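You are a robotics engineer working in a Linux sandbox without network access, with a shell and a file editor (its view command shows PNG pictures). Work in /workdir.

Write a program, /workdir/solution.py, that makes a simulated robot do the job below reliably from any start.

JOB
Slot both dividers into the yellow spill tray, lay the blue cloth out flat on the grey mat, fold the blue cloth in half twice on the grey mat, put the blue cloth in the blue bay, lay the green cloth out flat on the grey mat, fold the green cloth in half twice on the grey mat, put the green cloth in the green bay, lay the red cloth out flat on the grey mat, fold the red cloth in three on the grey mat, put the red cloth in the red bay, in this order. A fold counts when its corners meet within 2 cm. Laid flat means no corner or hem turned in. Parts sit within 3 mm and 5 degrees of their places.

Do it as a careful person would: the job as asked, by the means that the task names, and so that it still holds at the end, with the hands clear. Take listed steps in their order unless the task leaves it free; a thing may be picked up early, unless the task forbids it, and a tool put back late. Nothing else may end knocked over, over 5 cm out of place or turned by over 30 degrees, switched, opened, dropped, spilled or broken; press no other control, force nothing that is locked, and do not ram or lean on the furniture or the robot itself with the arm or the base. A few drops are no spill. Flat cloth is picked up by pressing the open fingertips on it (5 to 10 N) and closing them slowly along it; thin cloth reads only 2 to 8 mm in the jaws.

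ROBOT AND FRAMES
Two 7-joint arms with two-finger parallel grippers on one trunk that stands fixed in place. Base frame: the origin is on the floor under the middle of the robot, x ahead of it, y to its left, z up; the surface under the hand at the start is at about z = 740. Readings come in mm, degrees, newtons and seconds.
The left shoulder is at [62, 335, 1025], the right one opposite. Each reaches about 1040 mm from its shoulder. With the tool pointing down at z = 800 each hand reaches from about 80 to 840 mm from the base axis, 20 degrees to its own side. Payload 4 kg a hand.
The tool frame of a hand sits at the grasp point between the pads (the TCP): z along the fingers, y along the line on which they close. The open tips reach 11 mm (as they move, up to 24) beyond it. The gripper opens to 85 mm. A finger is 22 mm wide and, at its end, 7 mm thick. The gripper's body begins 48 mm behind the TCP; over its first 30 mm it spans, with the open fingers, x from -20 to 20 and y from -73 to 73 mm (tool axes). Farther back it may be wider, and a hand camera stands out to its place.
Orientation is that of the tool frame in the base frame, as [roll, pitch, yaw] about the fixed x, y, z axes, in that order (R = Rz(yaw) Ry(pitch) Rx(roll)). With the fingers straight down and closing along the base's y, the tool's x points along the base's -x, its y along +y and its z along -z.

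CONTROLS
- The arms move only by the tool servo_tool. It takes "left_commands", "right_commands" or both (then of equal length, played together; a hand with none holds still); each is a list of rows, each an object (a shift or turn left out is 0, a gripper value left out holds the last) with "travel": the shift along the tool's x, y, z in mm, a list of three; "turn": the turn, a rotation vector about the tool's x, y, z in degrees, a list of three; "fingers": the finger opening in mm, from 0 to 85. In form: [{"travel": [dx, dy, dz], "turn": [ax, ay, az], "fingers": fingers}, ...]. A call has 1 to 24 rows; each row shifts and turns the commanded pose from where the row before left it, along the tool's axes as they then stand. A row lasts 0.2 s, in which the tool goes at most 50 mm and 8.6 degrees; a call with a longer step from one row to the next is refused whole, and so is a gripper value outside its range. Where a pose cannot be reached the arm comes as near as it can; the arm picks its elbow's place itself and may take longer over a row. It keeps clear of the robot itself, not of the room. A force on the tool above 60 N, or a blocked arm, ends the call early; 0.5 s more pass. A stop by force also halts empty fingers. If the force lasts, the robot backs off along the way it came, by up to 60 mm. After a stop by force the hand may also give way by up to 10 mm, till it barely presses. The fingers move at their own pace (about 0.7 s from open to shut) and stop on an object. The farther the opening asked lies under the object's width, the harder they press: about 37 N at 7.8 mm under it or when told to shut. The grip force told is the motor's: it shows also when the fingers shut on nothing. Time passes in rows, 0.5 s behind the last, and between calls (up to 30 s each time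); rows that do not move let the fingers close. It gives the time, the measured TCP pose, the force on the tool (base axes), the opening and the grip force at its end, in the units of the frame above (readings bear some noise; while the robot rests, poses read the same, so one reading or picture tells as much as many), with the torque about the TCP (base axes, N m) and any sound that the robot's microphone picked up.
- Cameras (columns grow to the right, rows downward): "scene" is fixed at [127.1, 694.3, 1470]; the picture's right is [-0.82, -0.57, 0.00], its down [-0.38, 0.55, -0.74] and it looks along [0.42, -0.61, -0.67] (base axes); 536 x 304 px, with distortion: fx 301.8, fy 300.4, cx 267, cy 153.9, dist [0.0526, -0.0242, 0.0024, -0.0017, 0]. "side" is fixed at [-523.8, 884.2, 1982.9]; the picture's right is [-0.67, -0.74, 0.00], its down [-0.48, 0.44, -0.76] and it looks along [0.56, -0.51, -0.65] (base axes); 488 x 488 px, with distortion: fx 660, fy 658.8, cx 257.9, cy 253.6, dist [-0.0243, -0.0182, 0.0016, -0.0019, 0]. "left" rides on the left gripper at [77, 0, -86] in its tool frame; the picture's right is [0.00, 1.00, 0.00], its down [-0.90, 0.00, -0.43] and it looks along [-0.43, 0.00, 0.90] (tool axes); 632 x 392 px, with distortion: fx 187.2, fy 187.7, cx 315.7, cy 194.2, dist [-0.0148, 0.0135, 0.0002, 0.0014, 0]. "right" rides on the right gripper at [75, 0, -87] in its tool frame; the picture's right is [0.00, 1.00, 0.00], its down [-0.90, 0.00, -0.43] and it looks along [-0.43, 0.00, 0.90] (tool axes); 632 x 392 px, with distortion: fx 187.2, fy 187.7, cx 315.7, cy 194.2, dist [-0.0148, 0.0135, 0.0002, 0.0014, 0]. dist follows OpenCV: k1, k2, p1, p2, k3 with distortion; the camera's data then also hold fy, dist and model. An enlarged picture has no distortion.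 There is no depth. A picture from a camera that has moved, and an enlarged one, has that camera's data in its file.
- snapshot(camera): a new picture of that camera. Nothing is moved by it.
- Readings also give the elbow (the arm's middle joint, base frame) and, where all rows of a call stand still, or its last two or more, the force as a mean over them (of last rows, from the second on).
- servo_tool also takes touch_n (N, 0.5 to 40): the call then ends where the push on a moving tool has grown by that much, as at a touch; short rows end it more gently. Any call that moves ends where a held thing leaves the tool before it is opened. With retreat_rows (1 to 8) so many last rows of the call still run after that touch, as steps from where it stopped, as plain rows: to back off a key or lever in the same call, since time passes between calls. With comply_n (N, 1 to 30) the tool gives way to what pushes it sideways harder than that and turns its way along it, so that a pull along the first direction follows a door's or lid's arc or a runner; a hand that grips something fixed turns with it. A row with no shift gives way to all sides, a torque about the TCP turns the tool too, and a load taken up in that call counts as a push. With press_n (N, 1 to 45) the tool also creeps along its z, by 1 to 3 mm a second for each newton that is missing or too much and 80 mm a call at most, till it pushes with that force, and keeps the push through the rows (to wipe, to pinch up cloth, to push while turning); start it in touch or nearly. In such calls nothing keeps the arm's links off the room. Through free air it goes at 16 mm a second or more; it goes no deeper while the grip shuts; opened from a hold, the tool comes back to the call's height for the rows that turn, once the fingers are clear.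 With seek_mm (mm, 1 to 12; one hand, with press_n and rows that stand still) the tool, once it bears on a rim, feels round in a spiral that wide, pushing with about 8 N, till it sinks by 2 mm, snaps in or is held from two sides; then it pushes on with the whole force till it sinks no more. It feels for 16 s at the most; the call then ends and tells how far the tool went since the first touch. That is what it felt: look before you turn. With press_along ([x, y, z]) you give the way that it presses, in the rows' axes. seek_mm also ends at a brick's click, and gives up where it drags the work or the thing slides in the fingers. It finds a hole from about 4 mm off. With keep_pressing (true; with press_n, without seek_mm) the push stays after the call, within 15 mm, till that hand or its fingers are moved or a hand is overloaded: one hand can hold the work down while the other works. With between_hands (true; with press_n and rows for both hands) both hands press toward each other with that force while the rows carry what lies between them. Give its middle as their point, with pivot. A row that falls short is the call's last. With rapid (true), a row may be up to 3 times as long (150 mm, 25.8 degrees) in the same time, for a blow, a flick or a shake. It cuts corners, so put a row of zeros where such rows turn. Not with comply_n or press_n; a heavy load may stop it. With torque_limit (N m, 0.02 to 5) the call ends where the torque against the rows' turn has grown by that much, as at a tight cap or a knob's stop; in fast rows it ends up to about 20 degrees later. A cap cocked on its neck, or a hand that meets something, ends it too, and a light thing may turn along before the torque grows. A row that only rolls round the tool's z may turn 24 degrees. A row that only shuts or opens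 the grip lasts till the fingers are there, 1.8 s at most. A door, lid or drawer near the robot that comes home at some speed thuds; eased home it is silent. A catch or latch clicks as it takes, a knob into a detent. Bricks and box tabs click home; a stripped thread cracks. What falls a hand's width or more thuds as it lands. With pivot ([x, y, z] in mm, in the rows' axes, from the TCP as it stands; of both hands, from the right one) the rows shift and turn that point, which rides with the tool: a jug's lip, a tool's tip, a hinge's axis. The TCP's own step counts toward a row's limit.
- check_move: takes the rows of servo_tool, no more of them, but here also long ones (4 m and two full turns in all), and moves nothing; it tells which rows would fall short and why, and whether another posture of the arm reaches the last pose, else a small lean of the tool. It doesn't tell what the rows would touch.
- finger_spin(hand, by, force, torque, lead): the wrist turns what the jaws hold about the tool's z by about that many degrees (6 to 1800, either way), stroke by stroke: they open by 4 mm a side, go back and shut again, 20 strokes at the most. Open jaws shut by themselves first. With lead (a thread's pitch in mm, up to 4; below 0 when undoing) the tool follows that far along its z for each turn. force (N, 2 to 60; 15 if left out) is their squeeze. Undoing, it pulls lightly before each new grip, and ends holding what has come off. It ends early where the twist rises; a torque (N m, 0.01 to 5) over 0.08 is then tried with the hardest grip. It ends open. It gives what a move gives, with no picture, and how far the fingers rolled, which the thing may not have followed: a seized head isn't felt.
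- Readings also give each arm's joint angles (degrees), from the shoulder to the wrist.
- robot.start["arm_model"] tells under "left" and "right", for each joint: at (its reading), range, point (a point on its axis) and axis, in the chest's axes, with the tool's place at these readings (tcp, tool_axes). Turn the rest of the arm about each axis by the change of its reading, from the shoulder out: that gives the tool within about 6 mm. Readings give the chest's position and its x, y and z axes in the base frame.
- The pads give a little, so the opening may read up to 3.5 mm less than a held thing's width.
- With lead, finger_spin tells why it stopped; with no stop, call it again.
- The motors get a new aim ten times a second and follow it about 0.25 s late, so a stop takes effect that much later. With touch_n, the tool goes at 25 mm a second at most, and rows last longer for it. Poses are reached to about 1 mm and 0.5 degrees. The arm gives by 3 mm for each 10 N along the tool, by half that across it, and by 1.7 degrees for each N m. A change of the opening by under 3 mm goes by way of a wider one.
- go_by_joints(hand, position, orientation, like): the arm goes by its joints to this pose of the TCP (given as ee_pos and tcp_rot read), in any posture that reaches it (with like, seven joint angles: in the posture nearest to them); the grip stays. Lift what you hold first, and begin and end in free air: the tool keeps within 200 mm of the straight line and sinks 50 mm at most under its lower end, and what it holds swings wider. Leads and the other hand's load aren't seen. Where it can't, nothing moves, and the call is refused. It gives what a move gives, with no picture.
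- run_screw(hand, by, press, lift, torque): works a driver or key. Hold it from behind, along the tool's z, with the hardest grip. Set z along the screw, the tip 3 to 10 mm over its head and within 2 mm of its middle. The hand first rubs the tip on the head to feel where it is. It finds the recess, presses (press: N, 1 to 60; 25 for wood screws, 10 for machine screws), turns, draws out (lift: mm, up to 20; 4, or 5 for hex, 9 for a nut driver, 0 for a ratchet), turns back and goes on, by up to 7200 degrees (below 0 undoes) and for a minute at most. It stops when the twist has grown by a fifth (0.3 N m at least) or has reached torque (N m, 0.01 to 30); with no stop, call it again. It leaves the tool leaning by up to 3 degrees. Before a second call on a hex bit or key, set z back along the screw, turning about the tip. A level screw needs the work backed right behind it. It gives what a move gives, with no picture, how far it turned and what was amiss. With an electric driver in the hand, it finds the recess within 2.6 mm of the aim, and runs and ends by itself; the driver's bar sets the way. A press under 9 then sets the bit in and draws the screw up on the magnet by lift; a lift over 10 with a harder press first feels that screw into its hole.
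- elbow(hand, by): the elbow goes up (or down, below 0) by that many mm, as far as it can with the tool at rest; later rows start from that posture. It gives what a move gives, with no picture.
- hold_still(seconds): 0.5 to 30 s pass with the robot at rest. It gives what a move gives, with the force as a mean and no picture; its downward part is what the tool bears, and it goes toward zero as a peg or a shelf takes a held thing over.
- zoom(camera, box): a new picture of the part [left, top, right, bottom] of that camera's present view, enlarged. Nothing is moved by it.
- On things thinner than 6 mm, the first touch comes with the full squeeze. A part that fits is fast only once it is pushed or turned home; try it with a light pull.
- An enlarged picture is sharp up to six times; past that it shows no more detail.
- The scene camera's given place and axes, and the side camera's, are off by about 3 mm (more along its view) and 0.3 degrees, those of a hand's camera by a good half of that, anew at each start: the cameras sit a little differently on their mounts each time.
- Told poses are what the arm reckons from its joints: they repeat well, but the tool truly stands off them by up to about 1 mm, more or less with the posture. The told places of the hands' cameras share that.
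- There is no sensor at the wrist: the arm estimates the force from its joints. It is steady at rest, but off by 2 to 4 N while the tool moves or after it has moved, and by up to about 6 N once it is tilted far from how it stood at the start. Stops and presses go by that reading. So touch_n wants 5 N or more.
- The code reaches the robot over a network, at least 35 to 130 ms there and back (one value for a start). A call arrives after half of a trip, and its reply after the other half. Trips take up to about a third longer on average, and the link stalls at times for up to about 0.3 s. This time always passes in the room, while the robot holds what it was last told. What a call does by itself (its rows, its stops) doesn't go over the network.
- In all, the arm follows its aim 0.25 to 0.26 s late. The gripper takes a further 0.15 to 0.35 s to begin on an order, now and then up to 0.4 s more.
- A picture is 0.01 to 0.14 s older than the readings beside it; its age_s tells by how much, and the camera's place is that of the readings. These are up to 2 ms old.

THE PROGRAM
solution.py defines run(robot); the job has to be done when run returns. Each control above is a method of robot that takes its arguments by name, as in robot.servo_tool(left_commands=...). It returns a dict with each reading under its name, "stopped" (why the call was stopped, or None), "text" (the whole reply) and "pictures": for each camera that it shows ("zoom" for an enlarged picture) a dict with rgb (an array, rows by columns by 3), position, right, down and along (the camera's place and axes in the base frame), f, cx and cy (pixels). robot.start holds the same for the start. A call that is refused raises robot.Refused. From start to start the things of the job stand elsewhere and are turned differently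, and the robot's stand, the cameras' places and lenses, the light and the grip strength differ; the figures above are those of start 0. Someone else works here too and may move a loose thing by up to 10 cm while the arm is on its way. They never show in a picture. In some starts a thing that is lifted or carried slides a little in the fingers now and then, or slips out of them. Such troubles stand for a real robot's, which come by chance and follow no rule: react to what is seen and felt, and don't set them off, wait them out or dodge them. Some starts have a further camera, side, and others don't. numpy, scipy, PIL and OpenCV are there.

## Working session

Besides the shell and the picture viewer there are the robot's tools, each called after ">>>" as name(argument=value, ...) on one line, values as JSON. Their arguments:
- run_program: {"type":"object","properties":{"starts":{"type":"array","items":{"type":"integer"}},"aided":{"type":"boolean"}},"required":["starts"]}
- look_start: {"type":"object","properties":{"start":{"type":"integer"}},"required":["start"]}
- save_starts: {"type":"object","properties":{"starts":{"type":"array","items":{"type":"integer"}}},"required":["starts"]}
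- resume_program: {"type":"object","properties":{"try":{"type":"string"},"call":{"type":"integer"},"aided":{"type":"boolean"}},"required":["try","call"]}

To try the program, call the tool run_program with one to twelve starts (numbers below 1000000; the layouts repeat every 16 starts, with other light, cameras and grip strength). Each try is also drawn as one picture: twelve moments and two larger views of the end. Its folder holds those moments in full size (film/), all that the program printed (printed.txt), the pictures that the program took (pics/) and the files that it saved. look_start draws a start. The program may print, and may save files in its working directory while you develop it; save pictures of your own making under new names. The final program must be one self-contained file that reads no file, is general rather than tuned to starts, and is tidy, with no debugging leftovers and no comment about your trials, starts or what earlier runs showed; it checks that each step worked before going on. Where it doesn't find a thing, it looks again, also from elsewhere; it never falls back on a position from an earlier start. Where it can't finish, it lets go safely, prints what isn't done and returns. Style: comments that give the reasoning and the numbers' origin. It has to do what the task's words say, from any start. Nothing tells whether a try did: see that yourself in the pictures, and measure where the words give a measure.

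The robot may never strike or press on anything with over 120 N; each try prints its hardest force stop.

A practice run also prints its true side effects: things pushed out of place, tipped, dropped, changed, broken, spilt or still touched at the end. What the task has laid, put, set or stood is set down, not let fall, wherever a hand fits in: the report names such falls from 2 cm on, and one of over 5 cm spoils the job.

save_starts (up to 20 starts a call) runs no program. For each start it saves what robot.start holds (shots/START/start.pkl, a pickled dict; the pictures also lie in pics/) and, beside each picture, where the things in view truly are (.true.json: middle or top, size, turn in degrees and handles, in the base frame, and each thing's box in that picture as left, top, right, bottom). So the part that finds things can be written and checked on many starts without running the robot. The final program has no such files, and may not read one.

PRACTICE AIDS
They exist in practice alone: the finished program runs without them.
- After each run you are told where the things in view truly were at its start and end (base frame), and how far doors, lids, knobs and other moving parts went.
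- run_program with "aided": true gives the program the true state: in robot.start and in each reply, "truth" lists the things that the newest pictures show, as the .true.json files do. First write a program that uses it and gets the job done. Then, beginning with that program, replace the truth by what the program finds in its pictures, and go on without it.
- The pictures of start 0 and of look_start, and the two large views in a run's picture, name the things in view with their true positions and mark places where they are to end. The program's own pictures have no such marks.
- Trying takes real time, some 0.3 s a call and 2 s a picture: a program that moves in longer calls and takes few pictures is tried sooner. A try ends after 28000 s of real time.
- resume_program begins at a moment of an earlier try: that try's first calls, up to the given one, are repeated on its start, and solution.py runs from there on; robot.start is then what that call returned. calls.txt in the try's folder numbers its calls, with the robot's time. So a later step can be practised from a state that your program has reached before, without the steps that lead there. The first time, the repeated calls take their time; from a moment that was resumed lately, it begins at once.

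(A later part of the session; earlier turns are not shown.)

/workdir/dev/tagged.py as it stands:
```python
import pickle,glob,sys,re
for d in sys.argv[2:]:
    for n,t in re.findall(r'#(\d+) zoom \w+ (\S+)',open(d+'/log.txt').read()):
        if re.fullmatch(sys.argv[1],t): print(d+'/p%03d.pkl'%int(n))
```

View /tmp/m.png

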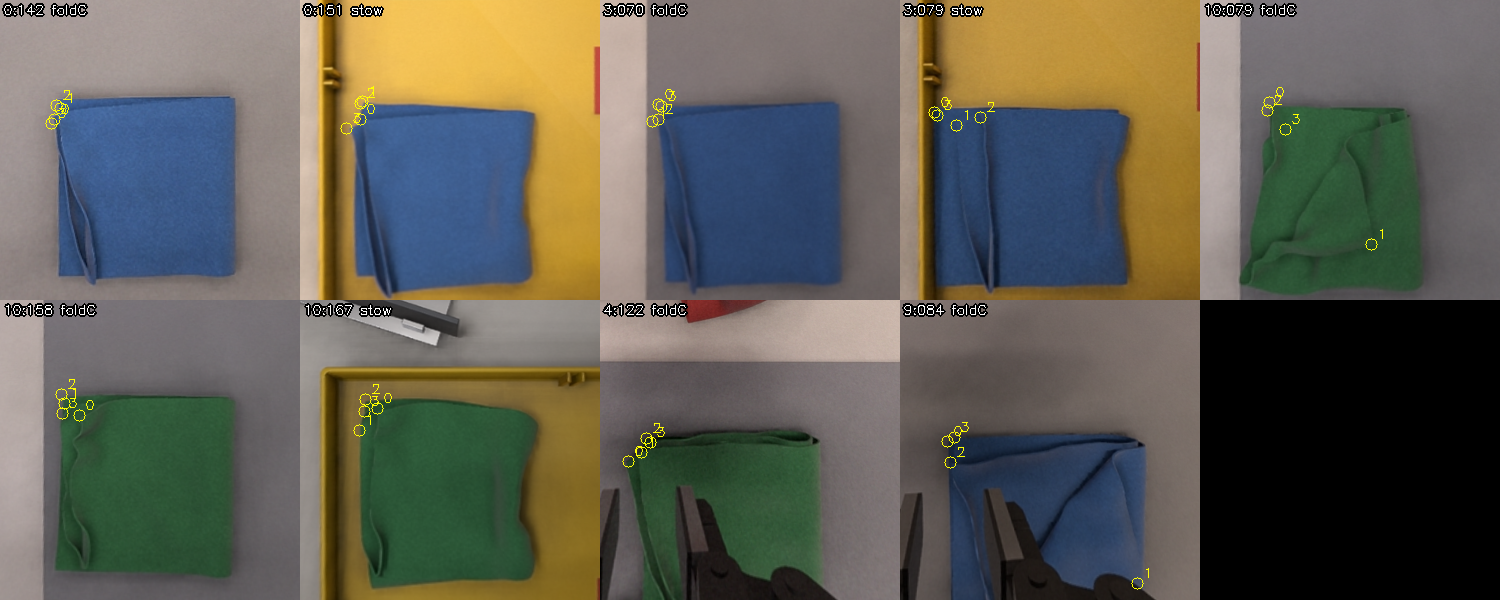

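```bash
cd /workdir && cat dev/rel.py; for s in 0 3 10; do grep -A40 "OP stow" runs/046_start$s/log.txt | grep -v "corner in" | cut -c1-150 | head -24; echo; done
```

```text
import sys,re,json,numpy as np
# rel.py regex rundirs: corners relative to the lowest corner after each call of the op
for d in sys.argv[2:]:
    for blk in open(d+'/log.txt').read().split(' OP ')[1:]:
        if not re.match(sys.argv[1],blk): continue
        print('==',d,blk.split('\n')[0]); last=None; call=''
        for l in blk.split('\n'):
            if re.match(r' *\d+ #',l): call=' '.join(re.findall(r'#\d+|press_n|p=\[.*?\]|gap=\S+',l)); call=re.sub(r'\.\d*','',re.sub(r' +',' ',call))
            m=re.search(r' K (\[.*)',l)
            if m:
                K=np.array(json.loads(m.group(1)))-[0,0,741]
                if last is None or np.abs(K-last).max()>1: print(call[:75].ljust(60),K[0].tolist(),'|',*[(k-K[0]*[1,1,0]).tolist() for k in K[1:]])
                last=K
 793 OP stow
 793 PLAN [('right', 9)] [9]
 796 #143 t=303.9  L p=[420.4 399.4 959.5] F=[-3.  -0.6  0.2] gap=24.8 q=[  0  14  14 108  -4  59  15] R p=[413.5  52.5 835.7] F=[0.4 0.3 1.3] gap=46.
 796    K [[462, 169, 751], [470, 166, 742], [472, 168, 746], [459, 172, 746]]
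 799 #144 t=305.6  R p=[413.8  56.2 767.7] F=[0.9 0.5 0.7] gap=46.4 q=[ 46  50   5  86 -15  50 -32] 
 799    K [[462, 169, 752], [470, 166, 742], [472, 168, 746], [459, 172, 746]]
 808 #145 t=307.8 {'press_n': 7.0} R p=[414.1  55.9 766.3] F=[1.4 0.4 5.7] gap=46.4 q=[ 46  50   5  86 -15  50 -32] 
 808    K [[462, 169, 752], [470, 166, 742], [472, 168, 746], [459, 172, 746]]
 820 #146 t=310.7 {'press_n': 7.0} R p=[415.1  76.4 769.9] F=[ 0.9 -7.1  8.1] gap=8.8 q=[ 48  51   6  82 -15  52 -34] 
 820    K [[462, 171, 752], [470, 166, 742], [472, 171, 746], [459, 174, 747]]
 820 GAPS [8.8]
 820 PINCH [8.8] [104] [0]
 839 #147 t=315.1  R p=[ 373.5 -256.1  774.7] F=[ 0.8 -1.5  1.5] gap=7.5 q=[ 12  35   4 122 -12  31   3] 
 839    K [[426, -163, 755], [440, -161, 745], [438, -161, 752], [420, -153, 751]]
 845 #148 t=316.4  R p=[ 373.5 -256.1  773.7] F=[ 0.9 -1.   0.4] gap=30.4 q=[ 12  35   4 122 -12  31   3] 
 845    K [[426, -161, 754], [440, -161, 745], [438, -161, 751], [420, -151, 751]]
 849 #149 t=317.7  R p=[ 372.6 -255.8  864.2] F=[0.2 0.1 1.1] gap=30.4 q=[ 13  23   6 118  -9  48  -1] 
 849    K [[426, -161, 754], [440, -161, 745], [438, -161, 751], [420, -151, 751]]
 850 #150 t=319.2  L p=[419.2 398.9 959.6] F=[-0.4 -0.6  0.7] gap=24.8 q=[  0  14  14 108  -4  59  15] R p=[ 335.1 -224.3 1021.5] F=[-0.4 -0.9  0.7] g
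 850    K [[426, -161, 754], [440, -161, 745], [438, -161, 751], [420, -151, 751]]
 851 #151 zoom right stow
 852 STATE 0.26 768.0 edges [12. 17.  6. 21.] diag 12 23 [[426, -161, 754], [440, -161, 745], [438, -161, 751], [420, -151, 751]]
 852 SEEN 15120 [119. 122. 135. 120.] [ 1.  1.  6. 13.] [[313, -278], [432, -279], [438, -157], [303, -158]] EXT [131. 133.]
 852 BAY [[57, 61], [71, 61], [69, 61], [51, 71]] [ 455. -290.  757.  -90.    0.]

 446 OP stow
 446 PLAN [('right', 9)] [9]
 451 #71 t=159.8  L p=[419.  348.5 960.3] F=[ 0.3 -0.7  0.3] gap=25.3 q=[  6  12  11 109  -3  58   6] R p=[412.5  46.9 836.2] F=[-1.6  1.9 -0.7] gap=4
 451    K [[471, 162, 745], [459, 166, 746], [460, 160, 756], [470, 160, 742]]
 453 #72 t=160.9  R p=[410.7  46.5 767.3] F=[-0.7  2.2  0.6] gap=45.6 q=[ 40  49  -4  88  -7  48 -37] 
 453    K [[471, 162, 745], [459, 166, 746], [460, 160, 756], [470, 160, 742]]
 460 #73 t=163.1 {'press_n': 7.0} R p=[411.8  47.3 766. ] F=[-1.5  1.   8.6] gap=46.0 q=[ 40  49  -3  87  -7  47 -37] 
 460    K [[471, 162, 745], [459, 166, 746], [460, 160, 756], [470, 160, 742]]
 479 #74 t=166.5 {'press_n': 7.0} R p=[412.4  68.2 769.1] F=[ 1.1 -4.1  6.6] gap=8.7 q=[ 42  50  -3  84  -7  50 -39] 
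 479    K [[471, 164, 745], [461, 166, 746], [462, 161, 756], [470, 160, 742]]
 479 GAPS [8.7]
 479 PINCH [8.7] [103] [2]
 503 #75 t=171.3  R p=[ 420.6 -305.7  776.1] F=[-1.6 -0.9  3.2] gap=8.0 q=[ -1  38  -3 114  -2  37   1] 
 503    K [[483, -189, 751], [474, -205, 749], [479, -224, 758], [481, -190, 745]]
 511 #76 t=173.5  R p=[ 421.5 -304.2  774.9] F=[-2.2 -0.9  1.4] gap=30.4 q=[ -1  38  -3 114  -2  37   1] 
 511    K [[483, -189, 751], [474, -205, 749], [479, -223, 757], [481, -190, 745]]
 515 #77 t=174.6  R p=[ 420.9 -304.4  865.2] F=[-1.3  2.4 -1.5] gap=30.4 q=[ -1  27  -3 110  -2  51   0] 
 515    K [[483, -189, 751], [474, -205, 749], [479, -223, 757], [481, -190, 745]]
 517 #78 t=177.0  L p=[420.3 349.5 960.4] F=[ 0.4 -0.1  1.4] gap=25.3 q=[  6  13  11 109  -3  58   6] R p=[ 384.6 -271.7 1021. ] F=[-4.4  1.2 -0.2] ga
 517    K [[483, -189, 751], [474, -205, 749], [479, -223, 757], [481, -190, 745]]
 518 #79 zoom right stow
 519 STATE 0.28 770.0 edges [ 6. 18. 20. 35.] diag 35 17 [[483, -189, 751], [474, -205, 749], [479, -223, 757], [481, -190, 745]]
 519 SEEN 16445 [132. 124. 128. 126.] [2. 1. 0. 1.] [[360, -190], [360, -322], [484, -317], [486, -189]] EXT [138. 127.]
 519 BAY [[64, 83], [55, 67], [60, 49], [62, 82]] [ 505. -340.  757.  -90.    0.]

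 846 OP stow
 846 PLAN [('right', 3)] [3]
 849 #159 t=328.8  L p=[420.5 349.3 960.8] F=[-0.6 -0.8  0.4] gap=24.7 q=[  8  13  14 109  -4  58   7] R p=[409.3  47.3 834.8] F=[-0.4  1.  -2.3] gap=
 849    K [[459, 143, 771], [469, 158, 742], [475, 159, 750], [461, 157, 757]]
 854 #160 t=330.5  R p=[408.8  50.1 766.3] F=[-0.7  1.1 -2.2] gap=46.0 q=[ 48  46   2  94  -6  38 -42] 
 854    K [[460, 143, 770], [469, 158, 742], [475, 159, 750], [461, 157, 757]]
 860 #161 t=332.7 {'press_n': 7.0} R p=[408.8  50.7 764.2] F=[-1.9 -2.1  6.7] gap=46.3 q=[ 48  46   2  94  -6  37 -42] 
 860    K [[460, 143, 770], [469, 158, 742], [475, 159, 750], [461, 157, 757]]
 874 #162 t=335.6 {'press_n': 7.0} R p=[410.   72.1 768.5] F=[-0.6 -3.7  6.4] gap=4.4 q=[ 50  47   3  91  -6  40 -44] 
 874    K [[460, 147, 768], [469, 158, 742], [475, 160, 750], [462, 159, 757]]
 874 GAPS [4.4]
 874 PINCH [4.4] [85] [0]
 894 #163 t=340.8  R p=[ 539.  -304.4  773.6] F=[ 1.3  0.8 -1.6] gap=3.6 q=[ 0 43 -2 99 -3 38  2] 
 894    K [[600, -221, 765], [586, -206, 745], [608, -210, 751], [599, -212, 758]]
 898 #164 t=342.2  R p=[ 538.9 -304.3  773.5] F=[ 0.9  0.9 -2.1] gap=29.6 q=[ 0 43 -2 99 -3 38  2] 
 898    K [[601, -222, 764], [586, -206, 745], [608, -211, 750], [599, -212, 758]]
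 901 #165 t=343.5  R p=[ 538.8 -304.1  863.5] F=[-1.1 -0.1 -0.7] gap=29.6 q=[ 0 34 -1 95 -3 51  1] 
 901    K [[601, -222, 764], [586, -206, 745], [608, -211, 750], [599, -212, 758]]
 902 #166 t=344.9  L p=[420.2 348.8 959.5] F=[ 1.  -0.7  1.1] gap=24.7 q=[  8  13  13 109  -4  58   8] R p=[ 503.  -272.7 1022.2] F=[ 0.4  0.6 -0.9] g
 902    K [[601, -222, 764], [586, -206, 745], [608, -211, 750], [599, -212, 758]]
 903 #167 zoom right stow
 904 STATE 0.24 776.0 edges [12. 29. 23. 12.] diag 19 19 [[601, -222, 764], [586, -206, 745], [608, -211, 750], [599, -212, 758]]
 904 SEEN 14806 [112. 120. 122. 137.] [7. 2. 4. 8.] [[475, -209], [481, -320], [601, -328], [613, -207]] EXT [132. 137.]
 904 BAY [[61, 50], [46, 66], [68, 61], [59, 60]] [ 455. -340.  757.  -90.    0.]
```

```bash
cd /workdir && for r in 036 037 038 039 040 041 042 043 045; do python3 dev/ops.py $(ls -d runs/${r}_start* 2>/dev/null| sort -V) | grep -B1 "^   stow" | grep -v NOPLAN | cut -c1-110; done
```

```text
   foldB R24L8 4.0,3.2 > 0.26 z 7 1 3 1 d 25 3d 25 | e 136 134;
   stow R9 8.1 > 0.26 z 13 4 10 8 d 14 3d 15 | e 131 132;
--
   foldC R3L3 2.4,2.4 r1.5,1.5 > 0.35 z 12 18 5 5 d 71 73 243 246 | e 112 263 !right hand out of reach, approa
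   stow R3 6.0 > 0.34 z 30 21 8 9 d 66 77 240 244 | e 112 255;
--
   foldB R24L8 5.7,3.9 > 0.26 z 1 2 10 6 d 29 3d 30 | e 135 136;
   stow R3 4.4 > 0.26 z 4 4 11 8 d 29 3d 30 | e 126 141;
   foldC R24L3 2.3,8.8 > 0.26 z 3 10 21 1 d 11 3d 22 | e 125 131;
   stow R9 4.4 > 0.25 z 6 12 15 4 d 17 3d 20 | e 127 126;
--
   foldC L16R3 2.8,2.4 > 0.26 z 20 3 1 21 d 14 3d 25 | e 131 132;
   stow R9 3.2 > 0.25 z 17 7 4 24 d 25 3d 32 | e 127 127;
--
   foldC L24R3 3.2,3.2 > 0.28 z 3 4 7 1 d 19 3d 20 | e 136 135;
   stow R9 4.3 > 0.26 z 6 5 13 4 d 24 3d 25 | e 129 130;
--
   foldC L24R3 4.4,3.2 > 0.24 z 1 4 1 18 d 12 3d 19 | e 127 132;
   stow R9 11.2 > 0.26 z 4 5 4 22 d 18 3d 24 | e 129 128;
--
   foldC R16L3 2.4,2.8 > 0.26 z 4 8 5 9 d 23 3d 23 | e 129 132;
   stow R3 9.4 > 0.25 z 7 16 9 10 d 28 3d 28 | e 124 124;
--
   foldC L24R3 3.6,2.3 > 0.28 z 13 7 10 1 d 47 3d 48 | e 134 142;
   stow R9 3.9 > 0.27 z 19 4 13 4 d 49 3d 50 | e 134 141;
--
   foldC L24R3 2.9,2.9 > 0.27 z 1 14 26 1 d 33 3d 42 | e 137 134;
   stow R9 6.1 > 0.26 z 4 16 25 4 d 29 3d 36 | e 132 136;
   foldC R3L16 3.5,2.9 r2.6,0.0 > 0.26 z 1 1 2 12 d 28 3d 28 | e 133 139 !right hand out of reach, approached 
   stow R9 4.5 > 0.26 z 5 6 8 14 d 27 3d 27 | e 125 135;
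--
   foldC R3L16 3.2,5.2 r3.2,1.5 > 0.26 z 3 5 10 2 d 126 3d 126 | e 138 140;
   stow R9 4.1 > 0.25 z 5 7 14 5 d 121 3d 121 | e 136 134;
--
   foldC R3L16 2.5,6.8 r2.5,1.5 > 0.27 z 6 6 2 16 d 5 18 23 147 | e 133 131 !right hand out of reach, approach
   stow R9 3.6 > 0.25 z 7 10 5 27 d 4 30 34 142 | e 144 139;
--
   foldC R16L3 4.4,8.3 r2.3,2.3 > 0.24 z 3 1 14 6 d 3 3d 13 | e 125 132;
   stow R3 4.7 > 0.25 z 6 4 13 7 d 15 3d 15 | e 129 136;
--
   foldC R3L16 8.0,2.8 r2.4,1.5 > 0.26 z 3 19 28 1 d 18 3d 33 | e 129 132 !right hand out of reach, approached
   stow R9 5.2 > 0.23 z 5 17 28 4 d 21 3d 32 | e 123 127;
--
   foldC R3L16 3.2,2.0 r0.0,9.2 > 0.26 z 7 6 1 22 d 3 8 10 149 | e 138 130 !right hand out of reach, approache
   stow R9 4.4 > 0.25 z 8 9 4 40 d 144 3d 147 | e 129 128;
--
   foldC R3L16 3.6,2.1 r9.1,2.1 > 0.26 z 8 1 25 5 d 88 3d 90 | e 131 133 !right hand out of reach, approached 
   stow R9 7.5 > 0.24 z 9 4 23 16 d 30 3d 31 | e 131 128;
   foldC R24L3 4.4,3.6 > 0.26 z 3 5 13 1 d 5 3d 13 | e 129 130 !right hand out of reach, approached as f;
   stow R9 9.6 > 0.26 z 5 7 17 4 d 12 3d 16 | e 130 125;
--
   foldC R24L3 6.4,6.7 > 0.28 z 3 2 12 1 d 26 3d 26 | e 137 140;
   stow R9 6.4 > 0.25 z 5 5 13 4 d 33 3d 34 | e 137 142;
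--
   foldC R24L3 3.6,2.9 > 0.27 z 3 4 10 1 d 15 3d 15 | e 131 135;
   stow R9 4.0 > 0.25 z 5 7 15 5 d 17 3d 20 | e 132 135;
--
   foldC R9L3 3.1,2.9 > 0.27 z 1 15 5 2 d 118 3d 119 | e 140 138 !right hand out of reach, approached as f;
   stow R3 6.5 > 0.23 z 30 15 6 9 d 111 3d 112 | e 128 141;
--
   foldC R24L3 3.6,8.8 > 0.28 z 3 2 8 1 d 30 3d 30 | e 140 139;
   stow R9 6.4 > 0.26 z 5 5 12 4 d 37 3d 38 | e 137 138;
--
   foldC R24L3 9.6,3.2 > 0.26 z 7 1 18 1 d 12 3d 20 | e 129 132;
   stow R9 4.0 > 0.24 z 11 9 34 4 d 13 3d 33 | e 130 137;
--
   foldC R16L3 3.1,3.1 > 0.26 z 3 14 2 1 d 24 3d 27 | e 136 133;
   stow R3 8.4 > 0.27 z 6 20 5 4 d 29 3d 32 | e 134 136;
--
   foldC R24L3 7.5,2.1 > 0.26 z 8 7 1 13 d 3 6 8 149 | e 126 135;
   stow R9 7.3 > 0.24 z 10 9 4 36 d 5 10 14 144 | e 125 134;
--
   foldC R3L16 6.4,2.9 > 0.26 z 3 10 9 1 d 19 3d 21 | e 133 131;
   stow R9 5.5 > 0.27 z 5 13 12 4 d 14 3d 16 | e 132 126;
```

```bash
cd /workdir && F=$(python3 dev/tagged.py 'stow' runs/045_start* runs/043_start* runs/046_start{0,3,10} | head -15); echo $F | wc -w; HALF=95 python3 dev/show.py 5 380 $F
```

```text
15
```

View /tmp/m.png

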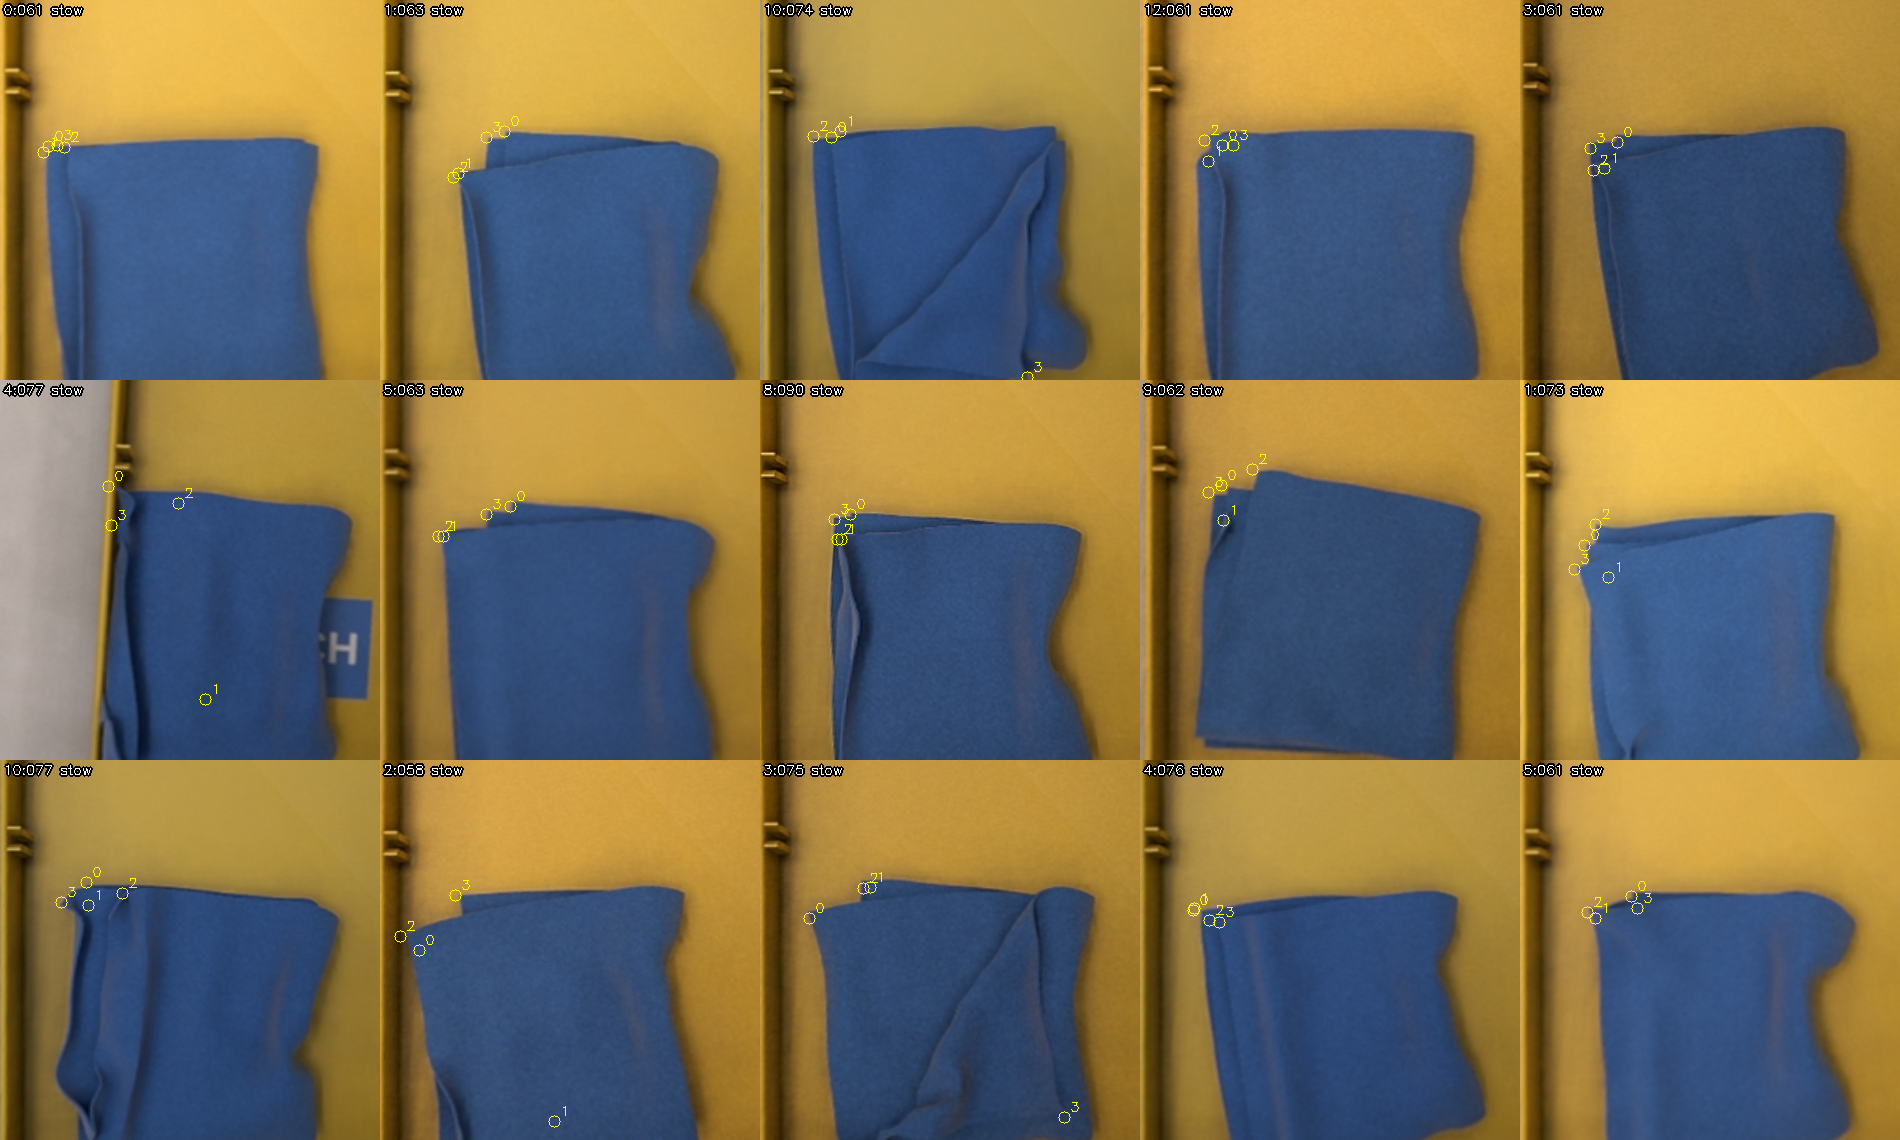

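```bash
cd /workdir && F="$(python3 dev/tagged.py 'lay.*W' runs/046_start{7,8,1,0})"; echo $F | wc -w; HALF=175 python3 dev/show.py 5 390 $F
```

```text
15
```

View /tmp/m.png

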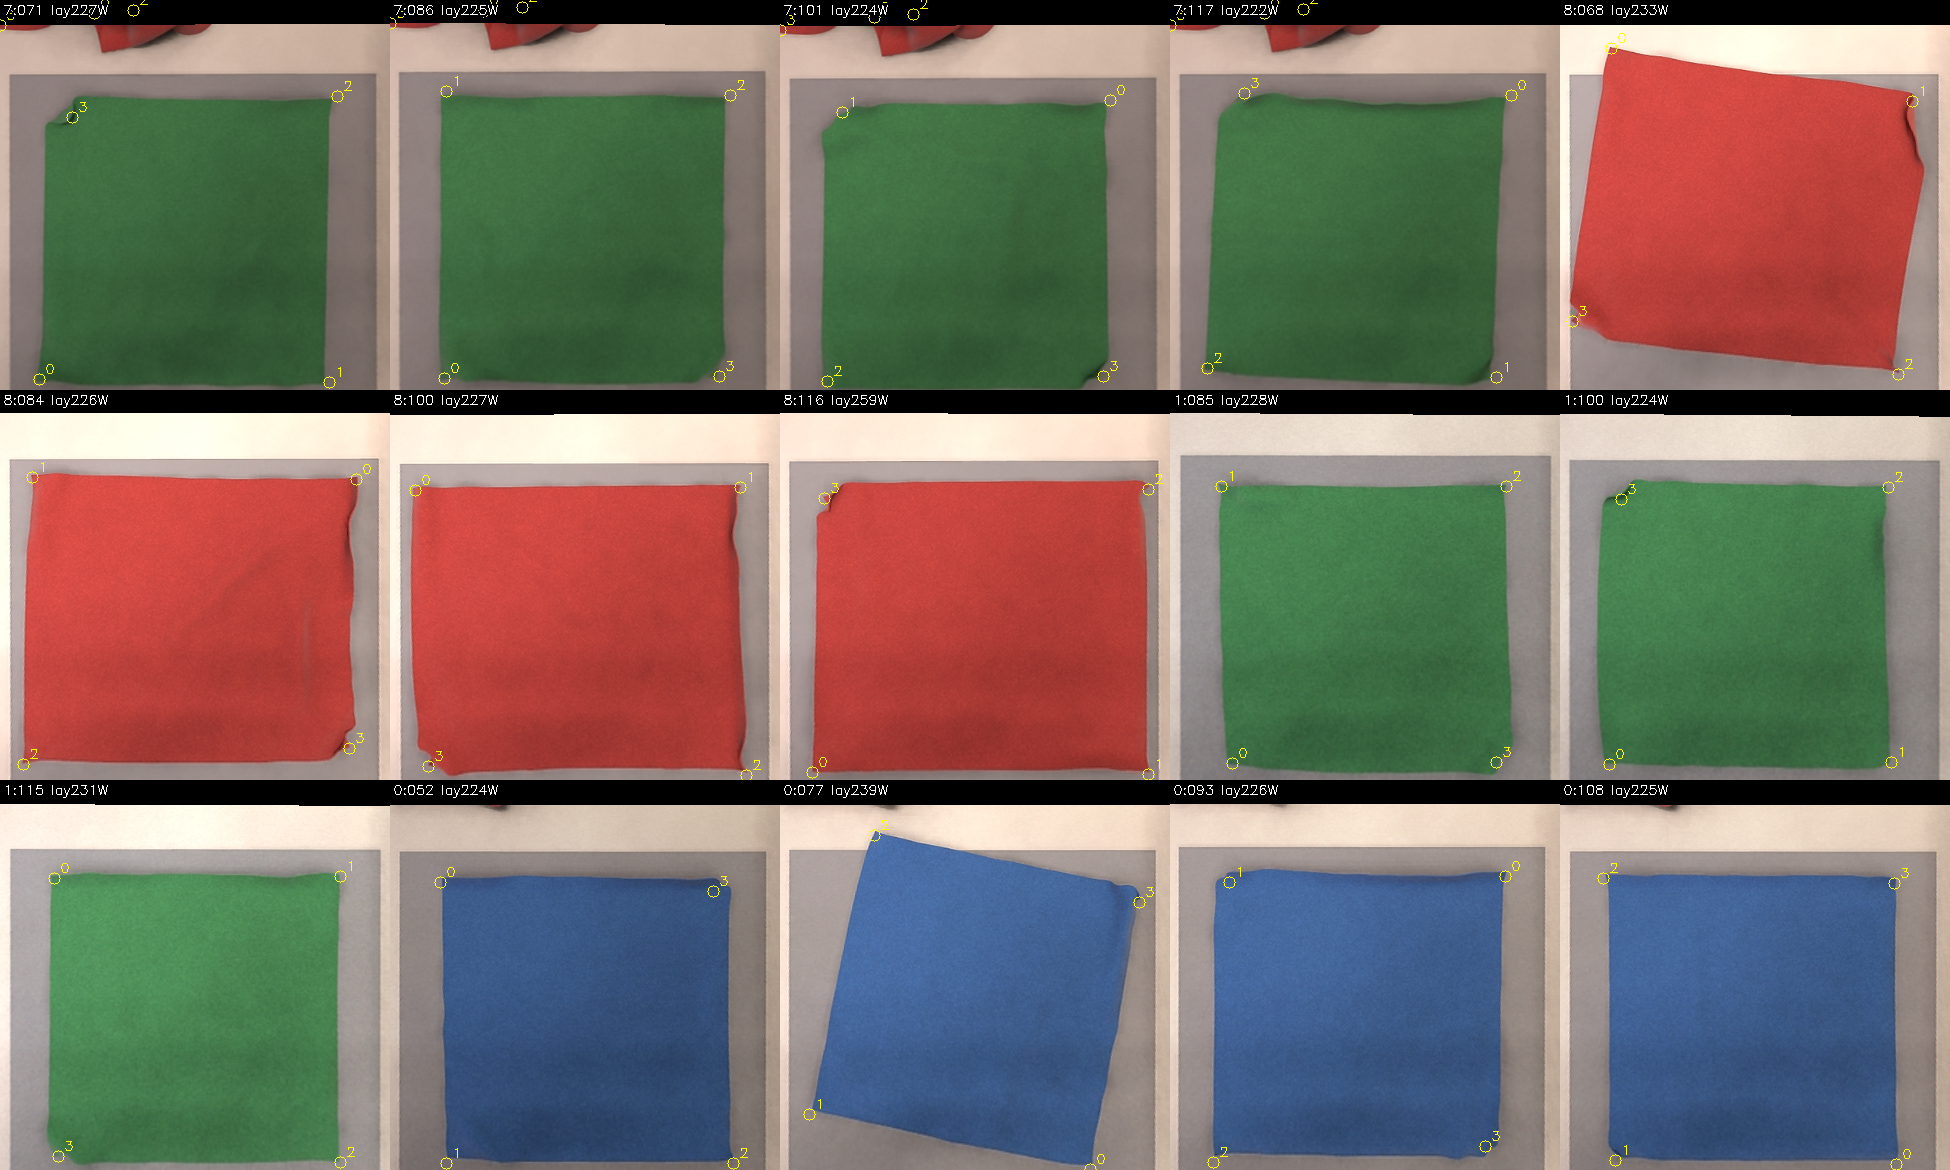

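```bash
cd /workdir && cat dev/f1.py; python3 dev/f1.py runs/043_start* runs/045_start* runs/046_start*; python3 dev/rel.py foldA runs/046_start{0,6,10}
```

```text
import sys,re,json,numpy as np
np.set_printoptions(precision=0,suppress=True,linewidth=200)
for d in sys.argv[1:]:
    t=open(d+'/log.txt').read(); B=t.split(' OP ')
    for i,blk in enumerate(B):
        if not blk.startswith('foldA') or 'STATE' not in blk: continue
        K0=np.array(json.loads(re.findall(r'STATE.*(\[\[.*\]\])',' '.join(B[:i]))[-1]),float)-[0,0,741]
        K1=np.array(json.loads(re.findall(r'STATE.*(\[\[.*\]\])',blk)[0]),float)-[0,0,741]
        l=[x for x in blk.split('\n') if 'press_n' in x][0]
        G=sorted([np.array(x.split(),float) for x in re.findall(r'p=\[(.*?)\]',l)],key=lambda p:p[1]); gap=re.findall(r'PINCH (\[.*?\])',blk)
        out=[]
        for g in G:
            idx=np.argsort(np.abs(K0[:,1]-g[1]))[:2]; n,f=idx[np.argsort(K0[idx,0])]
            fix=lambda z:16.25-np.sqrt(max(16.25**2-min(z-1,16)**2,0))
            mid=(K0[n,0]-fix(K0[n,2])+K0[f,0]+fix(K0[f,2]))/2
            out.append('delta %3.0f z0 near %2.0f far %2.0f -> far-near %s z %2.0f %2.0f'%(g[0]-mid,K0[n,2],K0[f,2],(K1[f]-K1[n])[:2],K1[n,2],K1[f,2]))
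        print(d[5:].ljust(12),' | '.join(out),*gap)
        L=blk.split('\n'); j=[k for k,x in enumerate(L) if 'press_n' in x]
        Ks=[np.array(json.loads(re.search(r' K (\[.*)',L[k+1]).group(1)),float) for k in j]
        gp=[g for _,g in sorted(zip([float(x.split()[1]) for x in re.findall(r'p=\[(.*?)\]',L[j[-1]])],re.findall(r'gap=(\S+)',L[j[-1]])))]
        o=[]
        for g,q in zip(G,gp):
            idx=np.argsort(np.abs(K0[:,1]-g[1]))[:2]; n,f=idx[np.argsort(K0[idx,0])]
            o.append('gap %s draw near %s far %s'%(q,(Ks[-1]-Ks[0])[n,:2],(Ks[-1]-Ks[0])[f,:2]))
        print('            ',' | '.join(o),len(j))
043_start0   delta   6 z0 near 10 far  7 -> far-near [0. 4.] z  1 11 | delta   6 z0 near 14 far  1 -> far-near [2. 2.] z  1  4 [2.9, 2.9]
             gap 2.9 draw near [16. -1.] far [-12.   0.] | gap 2.9 draw near [17.  2.] far [-14.   2.] 2
043_start1   delta -10 z0 near  1 far 12 -> far-near [12.  6.] z 19 22 | delta   6 z0 near  9 far  1 -> far-near [-27.  12.] z  8  3 [1.9, 2.6]
             gap 1.9 draw near [ 1. -1.] far [-11.   1.] | gap 2.6 draw near [6. 4.] far [-21.   1.] 2
043_start10  delta  -2 z0 near 13 far 12 -> far-near [-4. -7.] z  1 20 | delta  -1 z0 near  1 far 11 -> far-near [17.  0.] z  1  9 [3.6, 4.4]
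             gap 3.6 draw near [14.  3.] far [-14.  -2.] | gap 4.4 draw near [21.  1.] far [-11.   2.] 2
043_start11  delta   3 z0 near 11 far 12 -> far-near [ 3. 14.] z  1 15 | delta   0 z0 near  1 far  3 -> far-near [20. 11.] z 12 17 [2.0, 2.3]
             gap 2.0 draw near [13.  2.] far [-13.   1.] | gap 2.3 draw near [12.  2.] far [-14.   2.] 2
043_start2   delta  -2 z0 near 11 far 15 -> far-near [ 1. 16.] z  1 16 | delta   5 z0 near  8 far  3 -> far-near [-27.  14.] z  2  8 [2.4, 2.0]
             gap 2.4 draw near [14. -3.] far [-15.   0.] | gap 2.0 draw near [12.  2.] far [-20.   2.] 2
043_start3   delta  -0 z0 near 11 far  5 -> far-near [ 0. -3.] z  1 18 | delta  -0 z0 near  6 far  1 -> far-near [ 2. -4.] z  5 10 [2.9, 2.1]
             gap 2.9 draw near [10.  1.] far [-11.   1.] | gap 2.1 draw near [13.  2.] far [-15.   3.] 2
043_start4   delta  -4 z0 near 10 far 11 -> far-near [-3.  0.] z  1 20 | delta   1 z0 near  1 far  6 -> far-near [-1.  4.] z  3  9 [2.9, 2.9]
             gap 2.9 draw near [14.  0.] far [-15.  -3.] | gap 2.9 draw near [14.  0.] far [-11.   2.] 2
043_start5   delta   2 z0 near 11 far  1 -> far-near [1. 3.] z  1  4 | delta   2 z0 near 12 far  1 -> far-near [2. 4.] z  1  3 [4.1, 6.0]
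             gap 4.1 draw near [13. -2.] far [-14.  -1.] | gap 6.0 draw near [15.  3.] far [-15.   1.] 2
043_start8   delta  -3 z0 near  1 far  8 -> far-near [11. -4.] z 11 20 | delta   6 z0 near 11 far  1 -> far-near [-1. -1.] z  1  6 [2.4, 4.0]
             gap 2.4 draw near [14. -6.] far [-12.   0.] | gap 4.0 draw near [14.  3.] far [-14.   1.] 2
043_start9   delta   7 z0 near  4 far  1 -> far-near [2. 2.] z  7  7 | delta   5 z0 near 14 far  1 -> far-near [2. 3.] z  1  3 [2.4, 4.5]
             gap 2.4 draw near [21. -5.] far [-7.  0.] | gap 4.5 draw near [16.  1.] far [-13.   1.] 2
045_start0   delta   6 z0 near  9 far  7 -> far-near [0. 5.] z  1 11 | delta   6 z0 near 15 far  1 -> far-near [1. 0.] z  1  4 [4.4, 4.0]
             gap 4.4 draw near [15. -2.] far [-13.  -1.] | gap 4.0 draw near [16.  2.] far [-13.   0.] 2
045_start1   delta   5 z0 near  9 far  2 -> far-near [-8.  1.] z  3  6 | delta   2 z0 near  9 far  1 -> far-near [ 2. -2.] z  1  3 [4.5, 2.6]
             gap 4.5 draw near [19.  1.] far [-20.  -1.] | gap 2.6 draw near [16.  1.] far [-12.   1.] 2
045_start10  delta  -0 z0 near 10 far  8 -> far-near [6. 0.] z  1 19 | delta   1 z0 near 14 far  1 -> far-near [ 4. -4.] z  1  9 [3.9, 2.9]
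             gap 3.9 draw near [23. -1.] far [-30.  -6.] | gap 2.9 draw near [12.  0.] far [-15.  -4.] 2
045_start12  delta   3 z0 near  7 far  1 -> far-near [3. 9.] z  8  3 | delta   4 z0 near 14 far  1 -> far-near [-11.  10.] z  1  5 [3.5, 8.4]
             gap 3.5 draw near [11.  1.] far [-13.   2.] | gap 8.4 draw near [21.  4.] far [-20.   2.] 2
045_start13  delta   3 z0 near 12 far 10 -> far-near [ 5. 13.] z  0  7 | delta   1 z0 near  1 far  5 -> far-near [156.  88.] z  1  5 [7.3, 7.3]
             gap 7.3 draw near [27. -7.] far [-19.  -1.] | gap 7.3 draw near [15. -4.] far [-18.   0.] 2
045_start2   delta  -1 z0 near  2 far  1 -> far-near [26. 21.] z  2  1 | delta   0 z0 near  3 far 10 -> far-near [-5. 17.] z  2 12 [4.1, 2.4]
             gap 4.1 draw near [21.  0.] far [-6. -4.] | gap 2.4 draw near [18. -2.] far [-16.   4.] 2
045_start3   delta   2 z0 near 11 far  2 -> far-near [2. 2.] z  8 13 | delta   1 z0 near  6 far  1 -> far-near [1. 0.] z  1  3 [2.9, 2.1]
             gap 2.9 draw near [ 27. -11.] far [-20.  -1.] | gap 2.1 draw near [16. -5.] far [-15.  -1.] 2
045_start4   delta   1 z0 near  1 far 11 -> far-near [-25.  -6.] z  7 16 | delta  -2 z0 near  1 far 12 -> far-near [  4. -15.] z 14 14 [2.3, 3.6]
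             gap 2.3 draw near [5. 6.] far [-19.   7.] | gap 3.6 draw near [25.  3.] far [-26.   6.] 2
045_start5   delta   3 z0 near  8 far  1 -> far-near [1. 4.] z  2  3 | delta   2 z0 near  9 far  1 -> far-near [1. 2.] z  1  3 [2.4, 2.4]
             gap 2.4 draw near [16.  0.] far [-13.  -1.] | gap 2.4 draw near [18.  3.] far [-13.   2.] 2
045_start8   delta   4 z0 near 11 far 10 -> far-near [0. 6.] z  3 13 | delta  -1 z0 near 13 far  5 -> far-near [ 2. -1.] z  1 14 [3.6, 2.4]
             gap 3.6 draw near [16. -1.] far [-13.  -5.] | gap 2.4 draw near [17.  1.] far [-14.   3.] 2
045_start9   delta   2 z0 near  2 far  3 -> far-near [-11.  -1.] z  6  8 | delta   3 z0 near 13 far  1 -> far-near [ 3. -2.] z  1  3 [8.8, 3.8]
             gap 8.8 draw near [11.  0.] far [-18.  -1.] | gap 3.8 draw near [18.  3.] far [-14.   0.] 2
046_start0   delta   4 z0 near  9 far  1 -> far-near [12. 32.] z  1  3 | delta   2 z0 near  1 far 11 -> far-near [-29.  19.] z  8 12 [2.3, 2.3]
             gap 2.3 draw near [25. -9.] far [-11.   1.] | gap 2.3 draw near [ 5. -9.] far [-25.   5.] 2
046_start0   delta   3 z0 near  1 far 12 -> far-near [-3.  3.] z 12 17 | delta   0 z0 near 12 far  8 -> far-near [-1.  8.] z  1 13 [2.3, 2.3]
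             gap 2.3 draw near [14.  1.] far [-16.  -2.] | gap 2.3 draw near [15.  1.] far [-14.   1.] 2
046_start10  delta  -4 z0 near 13 far  1 -> far-near [16. -3.] z  1  1 | delta   4 z0 near  3 far  1 -> far-near [-14. -14.] z  1  3 [8.8, 2.3]
             gap 8.8 draw near [19.  2.] far [-15.  -3.] | gap 2.3 draw near [15.  1.] far [-13.  -2.] 2
046_start10  delta   6 z0 near  1 far  1 -> far-near [-9. 15.] z 10  3 | delta   1 z0 near  8 far 11 -> far-near [-2.  4.] z  1 14 [2.3, 2.1]
             gap 2.3 draw near [15. -1.] far [-4. -5.] | gap 2.1 draw near [14.  0.] far [-15.   3.] 2
046_start11  delta 111 z0 near  5 far 12 -> far-near [253.  26.] z  8 14 | delta -100 z0 near  5 far 12 -> far-near [253.  26.] z  8 14 [2.3, 2.6]
             gap 2.6 draw near [-2. 14.] far [ 3. 17.] | gap 2.3 draw near [-2. 14.] far [ 3. 17.] 2
046_start2   delta 107 z0 near  9 far 12 -> far-near [255.  19.] z 10 13 | delta -107 z0 near  9 far 12 -> far-near [255.  19.] z 10 13 [2.8, 7.6]
             gap 7.6 draw near [ 0. 11.] far [ 3. 19.] | gap 2.8 draw near [ 0. 11.] far [ 3. 19.] 2
046_start3   delta  -2 z0 near  8 far  2 -> far-near [0. 3.] z  7  8 | delta  -2 z0 near 12 far  4 -> far-near [1. 2.] z  1  8 [2.5, 2.5]
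             gap 2.5 draw near [15.  1.] far [-13.   1.] | gap 2.5 draw near [16.  4.] far [-14.   2.] 2
046_start4   delta   1 z0 near  1 far 12 -> far-near [-3. -1.] z 11 19 | delta  -2 z0 near  1 far 14 -> far-near [-6. -2.] z  6 17 [2.9, 2.9]
             gap 2.9 draw near [15.  4.] far [-13.  -3.] | gap 2.9 draw near [14.  3.] far [-13.   2.] 2
046_start5   delta 107 z0 near 13 far 15 -> far-near [250.   5.] z 15 18 | delta -112 z0 near 13 far 15 -> far-near [250.   5.] z 15 18 [2.8, 4.1]
             gap 4.1 draw near [-2. 18.] far [ 3. 21.] | gap 2.8 draw near [-2. 18.] far [ 3. 21.] 2
046_start6   delta   1 z0 near 10 far 11 -> far-near [ -3. -15.] z  2 16 | delta   0 z0 near  5 far 12 -> far-near [ 11. -17.] z  3 14 [3.2, 3.5]
             gap 3.2 draw near [17.  0.] far [-12.  -2.] | gap 3.5 draw near [22.  2.] far [-14.   4.] 2
046_start9   delta  -1 z0 near 10 far  8 -> far-near [-2. -1.] z  1 11 | delta  -0 z0 near 13 far  1 -> far-near [ 1. -4.] z  1  3 [2.8, 2.8]
             gap 2.8 draw near [15. -2.] far [-15.  -2.] | gap 2.8 draw near [13.  0.] far [-15.  -1.] 2
== runs/046_start0 foldA
#53 p=[426 162 836 ] gap=45 p=[423 -52 834 ] gap=45          [549, 183, 11] | [-250, -2, 1] [-247, -257, 9] [-6, -242, 1]
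#56 press_n p=[428 162 767] gap=2 p=[425 -50 768] gap=2      [524, 188, 10] | [-220, -16, 1] [-197, -271, 9] [8, -246, 1]
#57 p=[354 146 768] gap=2 p=[352 -67 768] gap=2              [451, 174, 12] | [30, -21, 8] [2, -277, 1] [13, -245, 3]
#58 p=[353 146 768] gap=14 p=[352 -68 768] gap=14            [452, 172, 12] | [29, -19, 8] [0, -275, 1] [12, -243, 3]
== runs/046_start0 foldA
#109 p=[426 167 835] gap=45 p=[427 -47 835] gap=45           [298, -70, 1] | [8, 248, 12] [255, 260, 8] [250, 5, 12]
#112 press_n p=[428 167 766] gap=2 p=[427 -47 767] gap=2     [312, -69, 1] | [9, 248, 12] [227, 260, 8] [220, 2, 14]
#113 p=[355 146 769] gap=2 p=[353 -69 768] gap=2             [466, -90, 12] | [3, 251, 1] [2, 259, 13] [-4, 3, 18]
== runs/046_start6 foldA
#88 p=[425 178 836 ] gap=46 p=[428 -36 835] gap=45           [300, 202, 5] | [2, -249, 10] [249, -259, 11] [248, -14, 12]
#91 press_n p=[425 178 767 ] gap=3 p=[427 -36 767] gap=3     [322, 204, 6] | [-3, -251, 10] [215, -263, 11] [212, -12, 12]
#92 p=[355 145 768 ] gap=2 p=[351 -68 768] gap=1             [456, 178, 4] | [12, -252, 3] [9, -267, 16] [9, -17, 15]
#93 p=[355 145 768] gap=13 p=[351 -67 768] gap=13            [456, 178, 3] | [12, -252, 2] [9, -267, 16] [11, -17, 14]
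== runs/046_start10 foldA
#47 p=[406 125 836] gap=46 p=[420 -89 835] gap=46            [551, -99, 1] | [-250, -19, 13] [-275, 233, 3] [-21, 253, 1]
#50 press_n p=[406 125 767] gap=2 p=[419 -89 767] gap=8      [536, -102, 1] | [-216, -13, 13] [-245, 237, 2] [-19, 254, 1]
#51 p=[355 139 768] gap=2 p=[352 -76 768] gap=8              [470, -96, 1] | [-15, 4, 1] [2, 250, 2] [-12, 236, 3]
== runs/046_start10 foldA
#124 p=[428 114 836] gap=45 p=[ 435 -101 835] gap=46         [314, -127, 1] | [-9, 252, 8] [235, 268, 11] [230, 36, 1]
#127 press_n p=[427 114 767] gap=2 p=[436 -99 767 ] gap=2    [329, -128, 1] | [-10, 253, 8] [205, 272, 11] [211, 32, 1]
#128 p=[355 139 769 ] gap=2 p=[351 -76 768 ] gap=2           [464, -94, 10] | [5, 252, 1] [3, 256, 14] [-8, 15, 3]
```

```bash
cd /workdir && F="$(python3 dev/tagged.py 'fold.|stow' runs/046_start{2,5,11})"; HALF=175 python3 dev/show.py 4 400 $F; python3 dev/rel.py 'foldC|stow' runs/046_start{5,11}
```

```text
== runs/046_start5 foldC
#123 p=[575 -29 836 ] gap=38 p=[363 -23 835 ] gap=38         [588, -37, 18] | [13, 118, 18] [-237, 113, 15] [-240, 3, 1]
#126 press_n p=[577 -14 766] gap=2 p=[365 -6 767] gap=2      [601, -19, 11] | [0, 97, 18] [-251, 94, 15] [-250, 13, 2]
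#127 p=[578 143 767] gap=2 p=[365 141 772 ] gap=2            [604, 129, 17] | [-3, -45, 13] [-254, -48, 14] [-252, -1, 11]
#128 p=[578 143 768] gap=15                                  [603, 131, 22] | [-2, -48, 15] [-253, -50, 14] [-252, -3, 11]
#129 p=[578 162 788] gap=15                                  [604, 139, 18] | [-3, -55, 15] [-254, -58, 14] [-253, -11, 11]
#131 p=[577 82 773] gap=24                                   [605, 135, 18] | [-3, -54, 15] [-255, -54, 14] [-254, -7, 11]
#132 p=[580 137 773] gap=24                                  [602, 163, 12] | [0, -59, 12] [-251, -80, 16] [-251, -35, 11]
#133 press_n p=[580 137 769] gap=24                          [603, 164, 7] | [-1, -59, 13] [-252, -80, 17] [-252, -36, 11]
#134 p=[364 141 772] gap=15                                  [603, 164, 7] | [-1, -59, 13] [-251, -80, 17] [-251, -39, 18]
#135 p=[363 157 794] gap=15                                  [603, 164, 7] | [-1, -59, 13] [-251, -81, 15] [-253, -26, 18]
#137 p=[366 85 774] gap=24                                   [603, 164, 7] | [-1, -59, 13] [-246, -80, 15] [-252, -31, 17]
#138 p=[366 139 773] gap=24                                  [603, 164, 7] | [-2, -59, 15] [-247, -56, 7] [-249, 1, 23]
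#139 press_n p=[367 139 769] gap=24                          [603, 164, 7] | [-2, -60, 15] [-248, -56, 5] [-249, 3, 18]
#140 p=[580 137 826 ] gap=24 p=[366 139 826] gap=24          [604, 161, 16] | [-1, -73, 15] [-251, -68, 15] [-248, -2, 25]
== runs/046_start5 stow
#144 p=[419 351 959] gap=24 p=[590 114 838] gap=46           [604, 161, 16] | [-1, -73, 15] [-251, -68, 15] [-248, -2, 25]
#145 p=[590 115 765] gap=46                                  [605, 159, 17] | [-2, -71, 15] [-252, -65, 15] [-249, 0, 25]
#147 press_n p=[570 116 768] gap=6                           [575, 164, 35] | [5, -73, 15] [-221, -70, 15] [-219, -6, 24]
#148 p=[ 375 -101 1056] gap=5                                [384, -47, 312] | [1, -80, 302] [-39, -119, 74] [-38, -46, 64]
#149 p=[ 503 -421 900] gap=5                                 [515, -368, 155] | [-2, -78, 144] [-140, -111, 17] [-150, -47, 23]
#150 p=[ 606 -423 773] gap=6                                 [626, -374, 17] | [-11, -75, 17] [-239, -106, 22] [-246, -35, 26]
#151 p=[ 606 -423 773] gap=30                                [624, -371, 4] | [3, -79, 13] [-237, -109, 21] [-245, -38, 25]
#152 p=[ 606 -423 863] gap=30                                [626, -372, 4] | [0, -81, 8] [-239, -108, 21] [-247, -37, 25]
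== runs/046_start11 foldC
#100 p=[532 -82 838] gap=38 p=[311 -89 836] gap=38           [295, -95, 1] | [6, 99, 8] [259, 125, 14] [247, 13, 22]
#101 p=[530 -81 766] gap=38 p=[311 -88 766] gap=38           [295, -95, 1] | [6, 99, 8] [259, 125, 14] [248, 15, 22]
#102 press_n p=[530 -82 765] gap=38 p=[311 -87 765] gap=38   [295, -95, 1] | [6, 99, 8] [259, 125, 14] [249, 15, 20]
#103 press_n p=[528 -65 767] gap=2 p=[310 -70 766] gap=2     [298, -71, 1] | [3, 73, 8] [256, 101, 14] [245, 7, 21]
#104 p=[533 84 769] gap=2 p=[312 87 769] gap=2               [299, 71, 10] | [4, -62, 15] [255, -42, 14] [249, 10, 24]
#105 p=[533 84 769] gap=15                                   [299, 71, 11] | [3, -63, 14] [256, -41, 14] [250, 14, 19]
#106 p=[533 102 789] gap=15                                  [299, 71, 11] | [3, -63, 14] [256, -39, 14] [249, 24, 6]
#108 p=[532 24 773] gap=25                                   [299, 71, 11] | [3, -63, 14] [257, -42, 12] [249, 24, 6]
#109 p=[532 78 773] gap=25                                   [299, 71, 11] | [4, -52, 28] [253, -17, 6] [245, 31, 4]
#110 press_n p=[532 78 770] gap=25                           [299, 71, 11] | [4, -51, 29] [253, -17, 4] [245, 31, 3]
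#111 p=[312 87 770] gap=16                                   [299, 69, 17] | [3, -49, 28] [253, -15, 4] [245, 33, 3]
#112 p=[311 105 789] gap=16                                  [298, 76, 14] | [4, -57, 28] [254, -22, 4] [246, 26, 3]
#114 p=[312 30 772] gap=25                                   [297, 78, 14] | [13, -54, 4] [255, -24, 4] [247, 24, 3]
#115 p=[312 87 773] gap=25                                   [309, 109, 13] | [0, -66, 5] [244, -55, 5] [235, -7, 3]
#116 press_n p=[313 87 769] gap=25                           [310, 109, 9] | [-1, -66, 5] [242, -55, 5] [234, -7, 3]
#117 p=[533 79 827] gap=25 p=[312 87 827] gap=25             [303, 96, 14] | [5, -63, 13] [253, -65, 8] [241, 13, 7]
```

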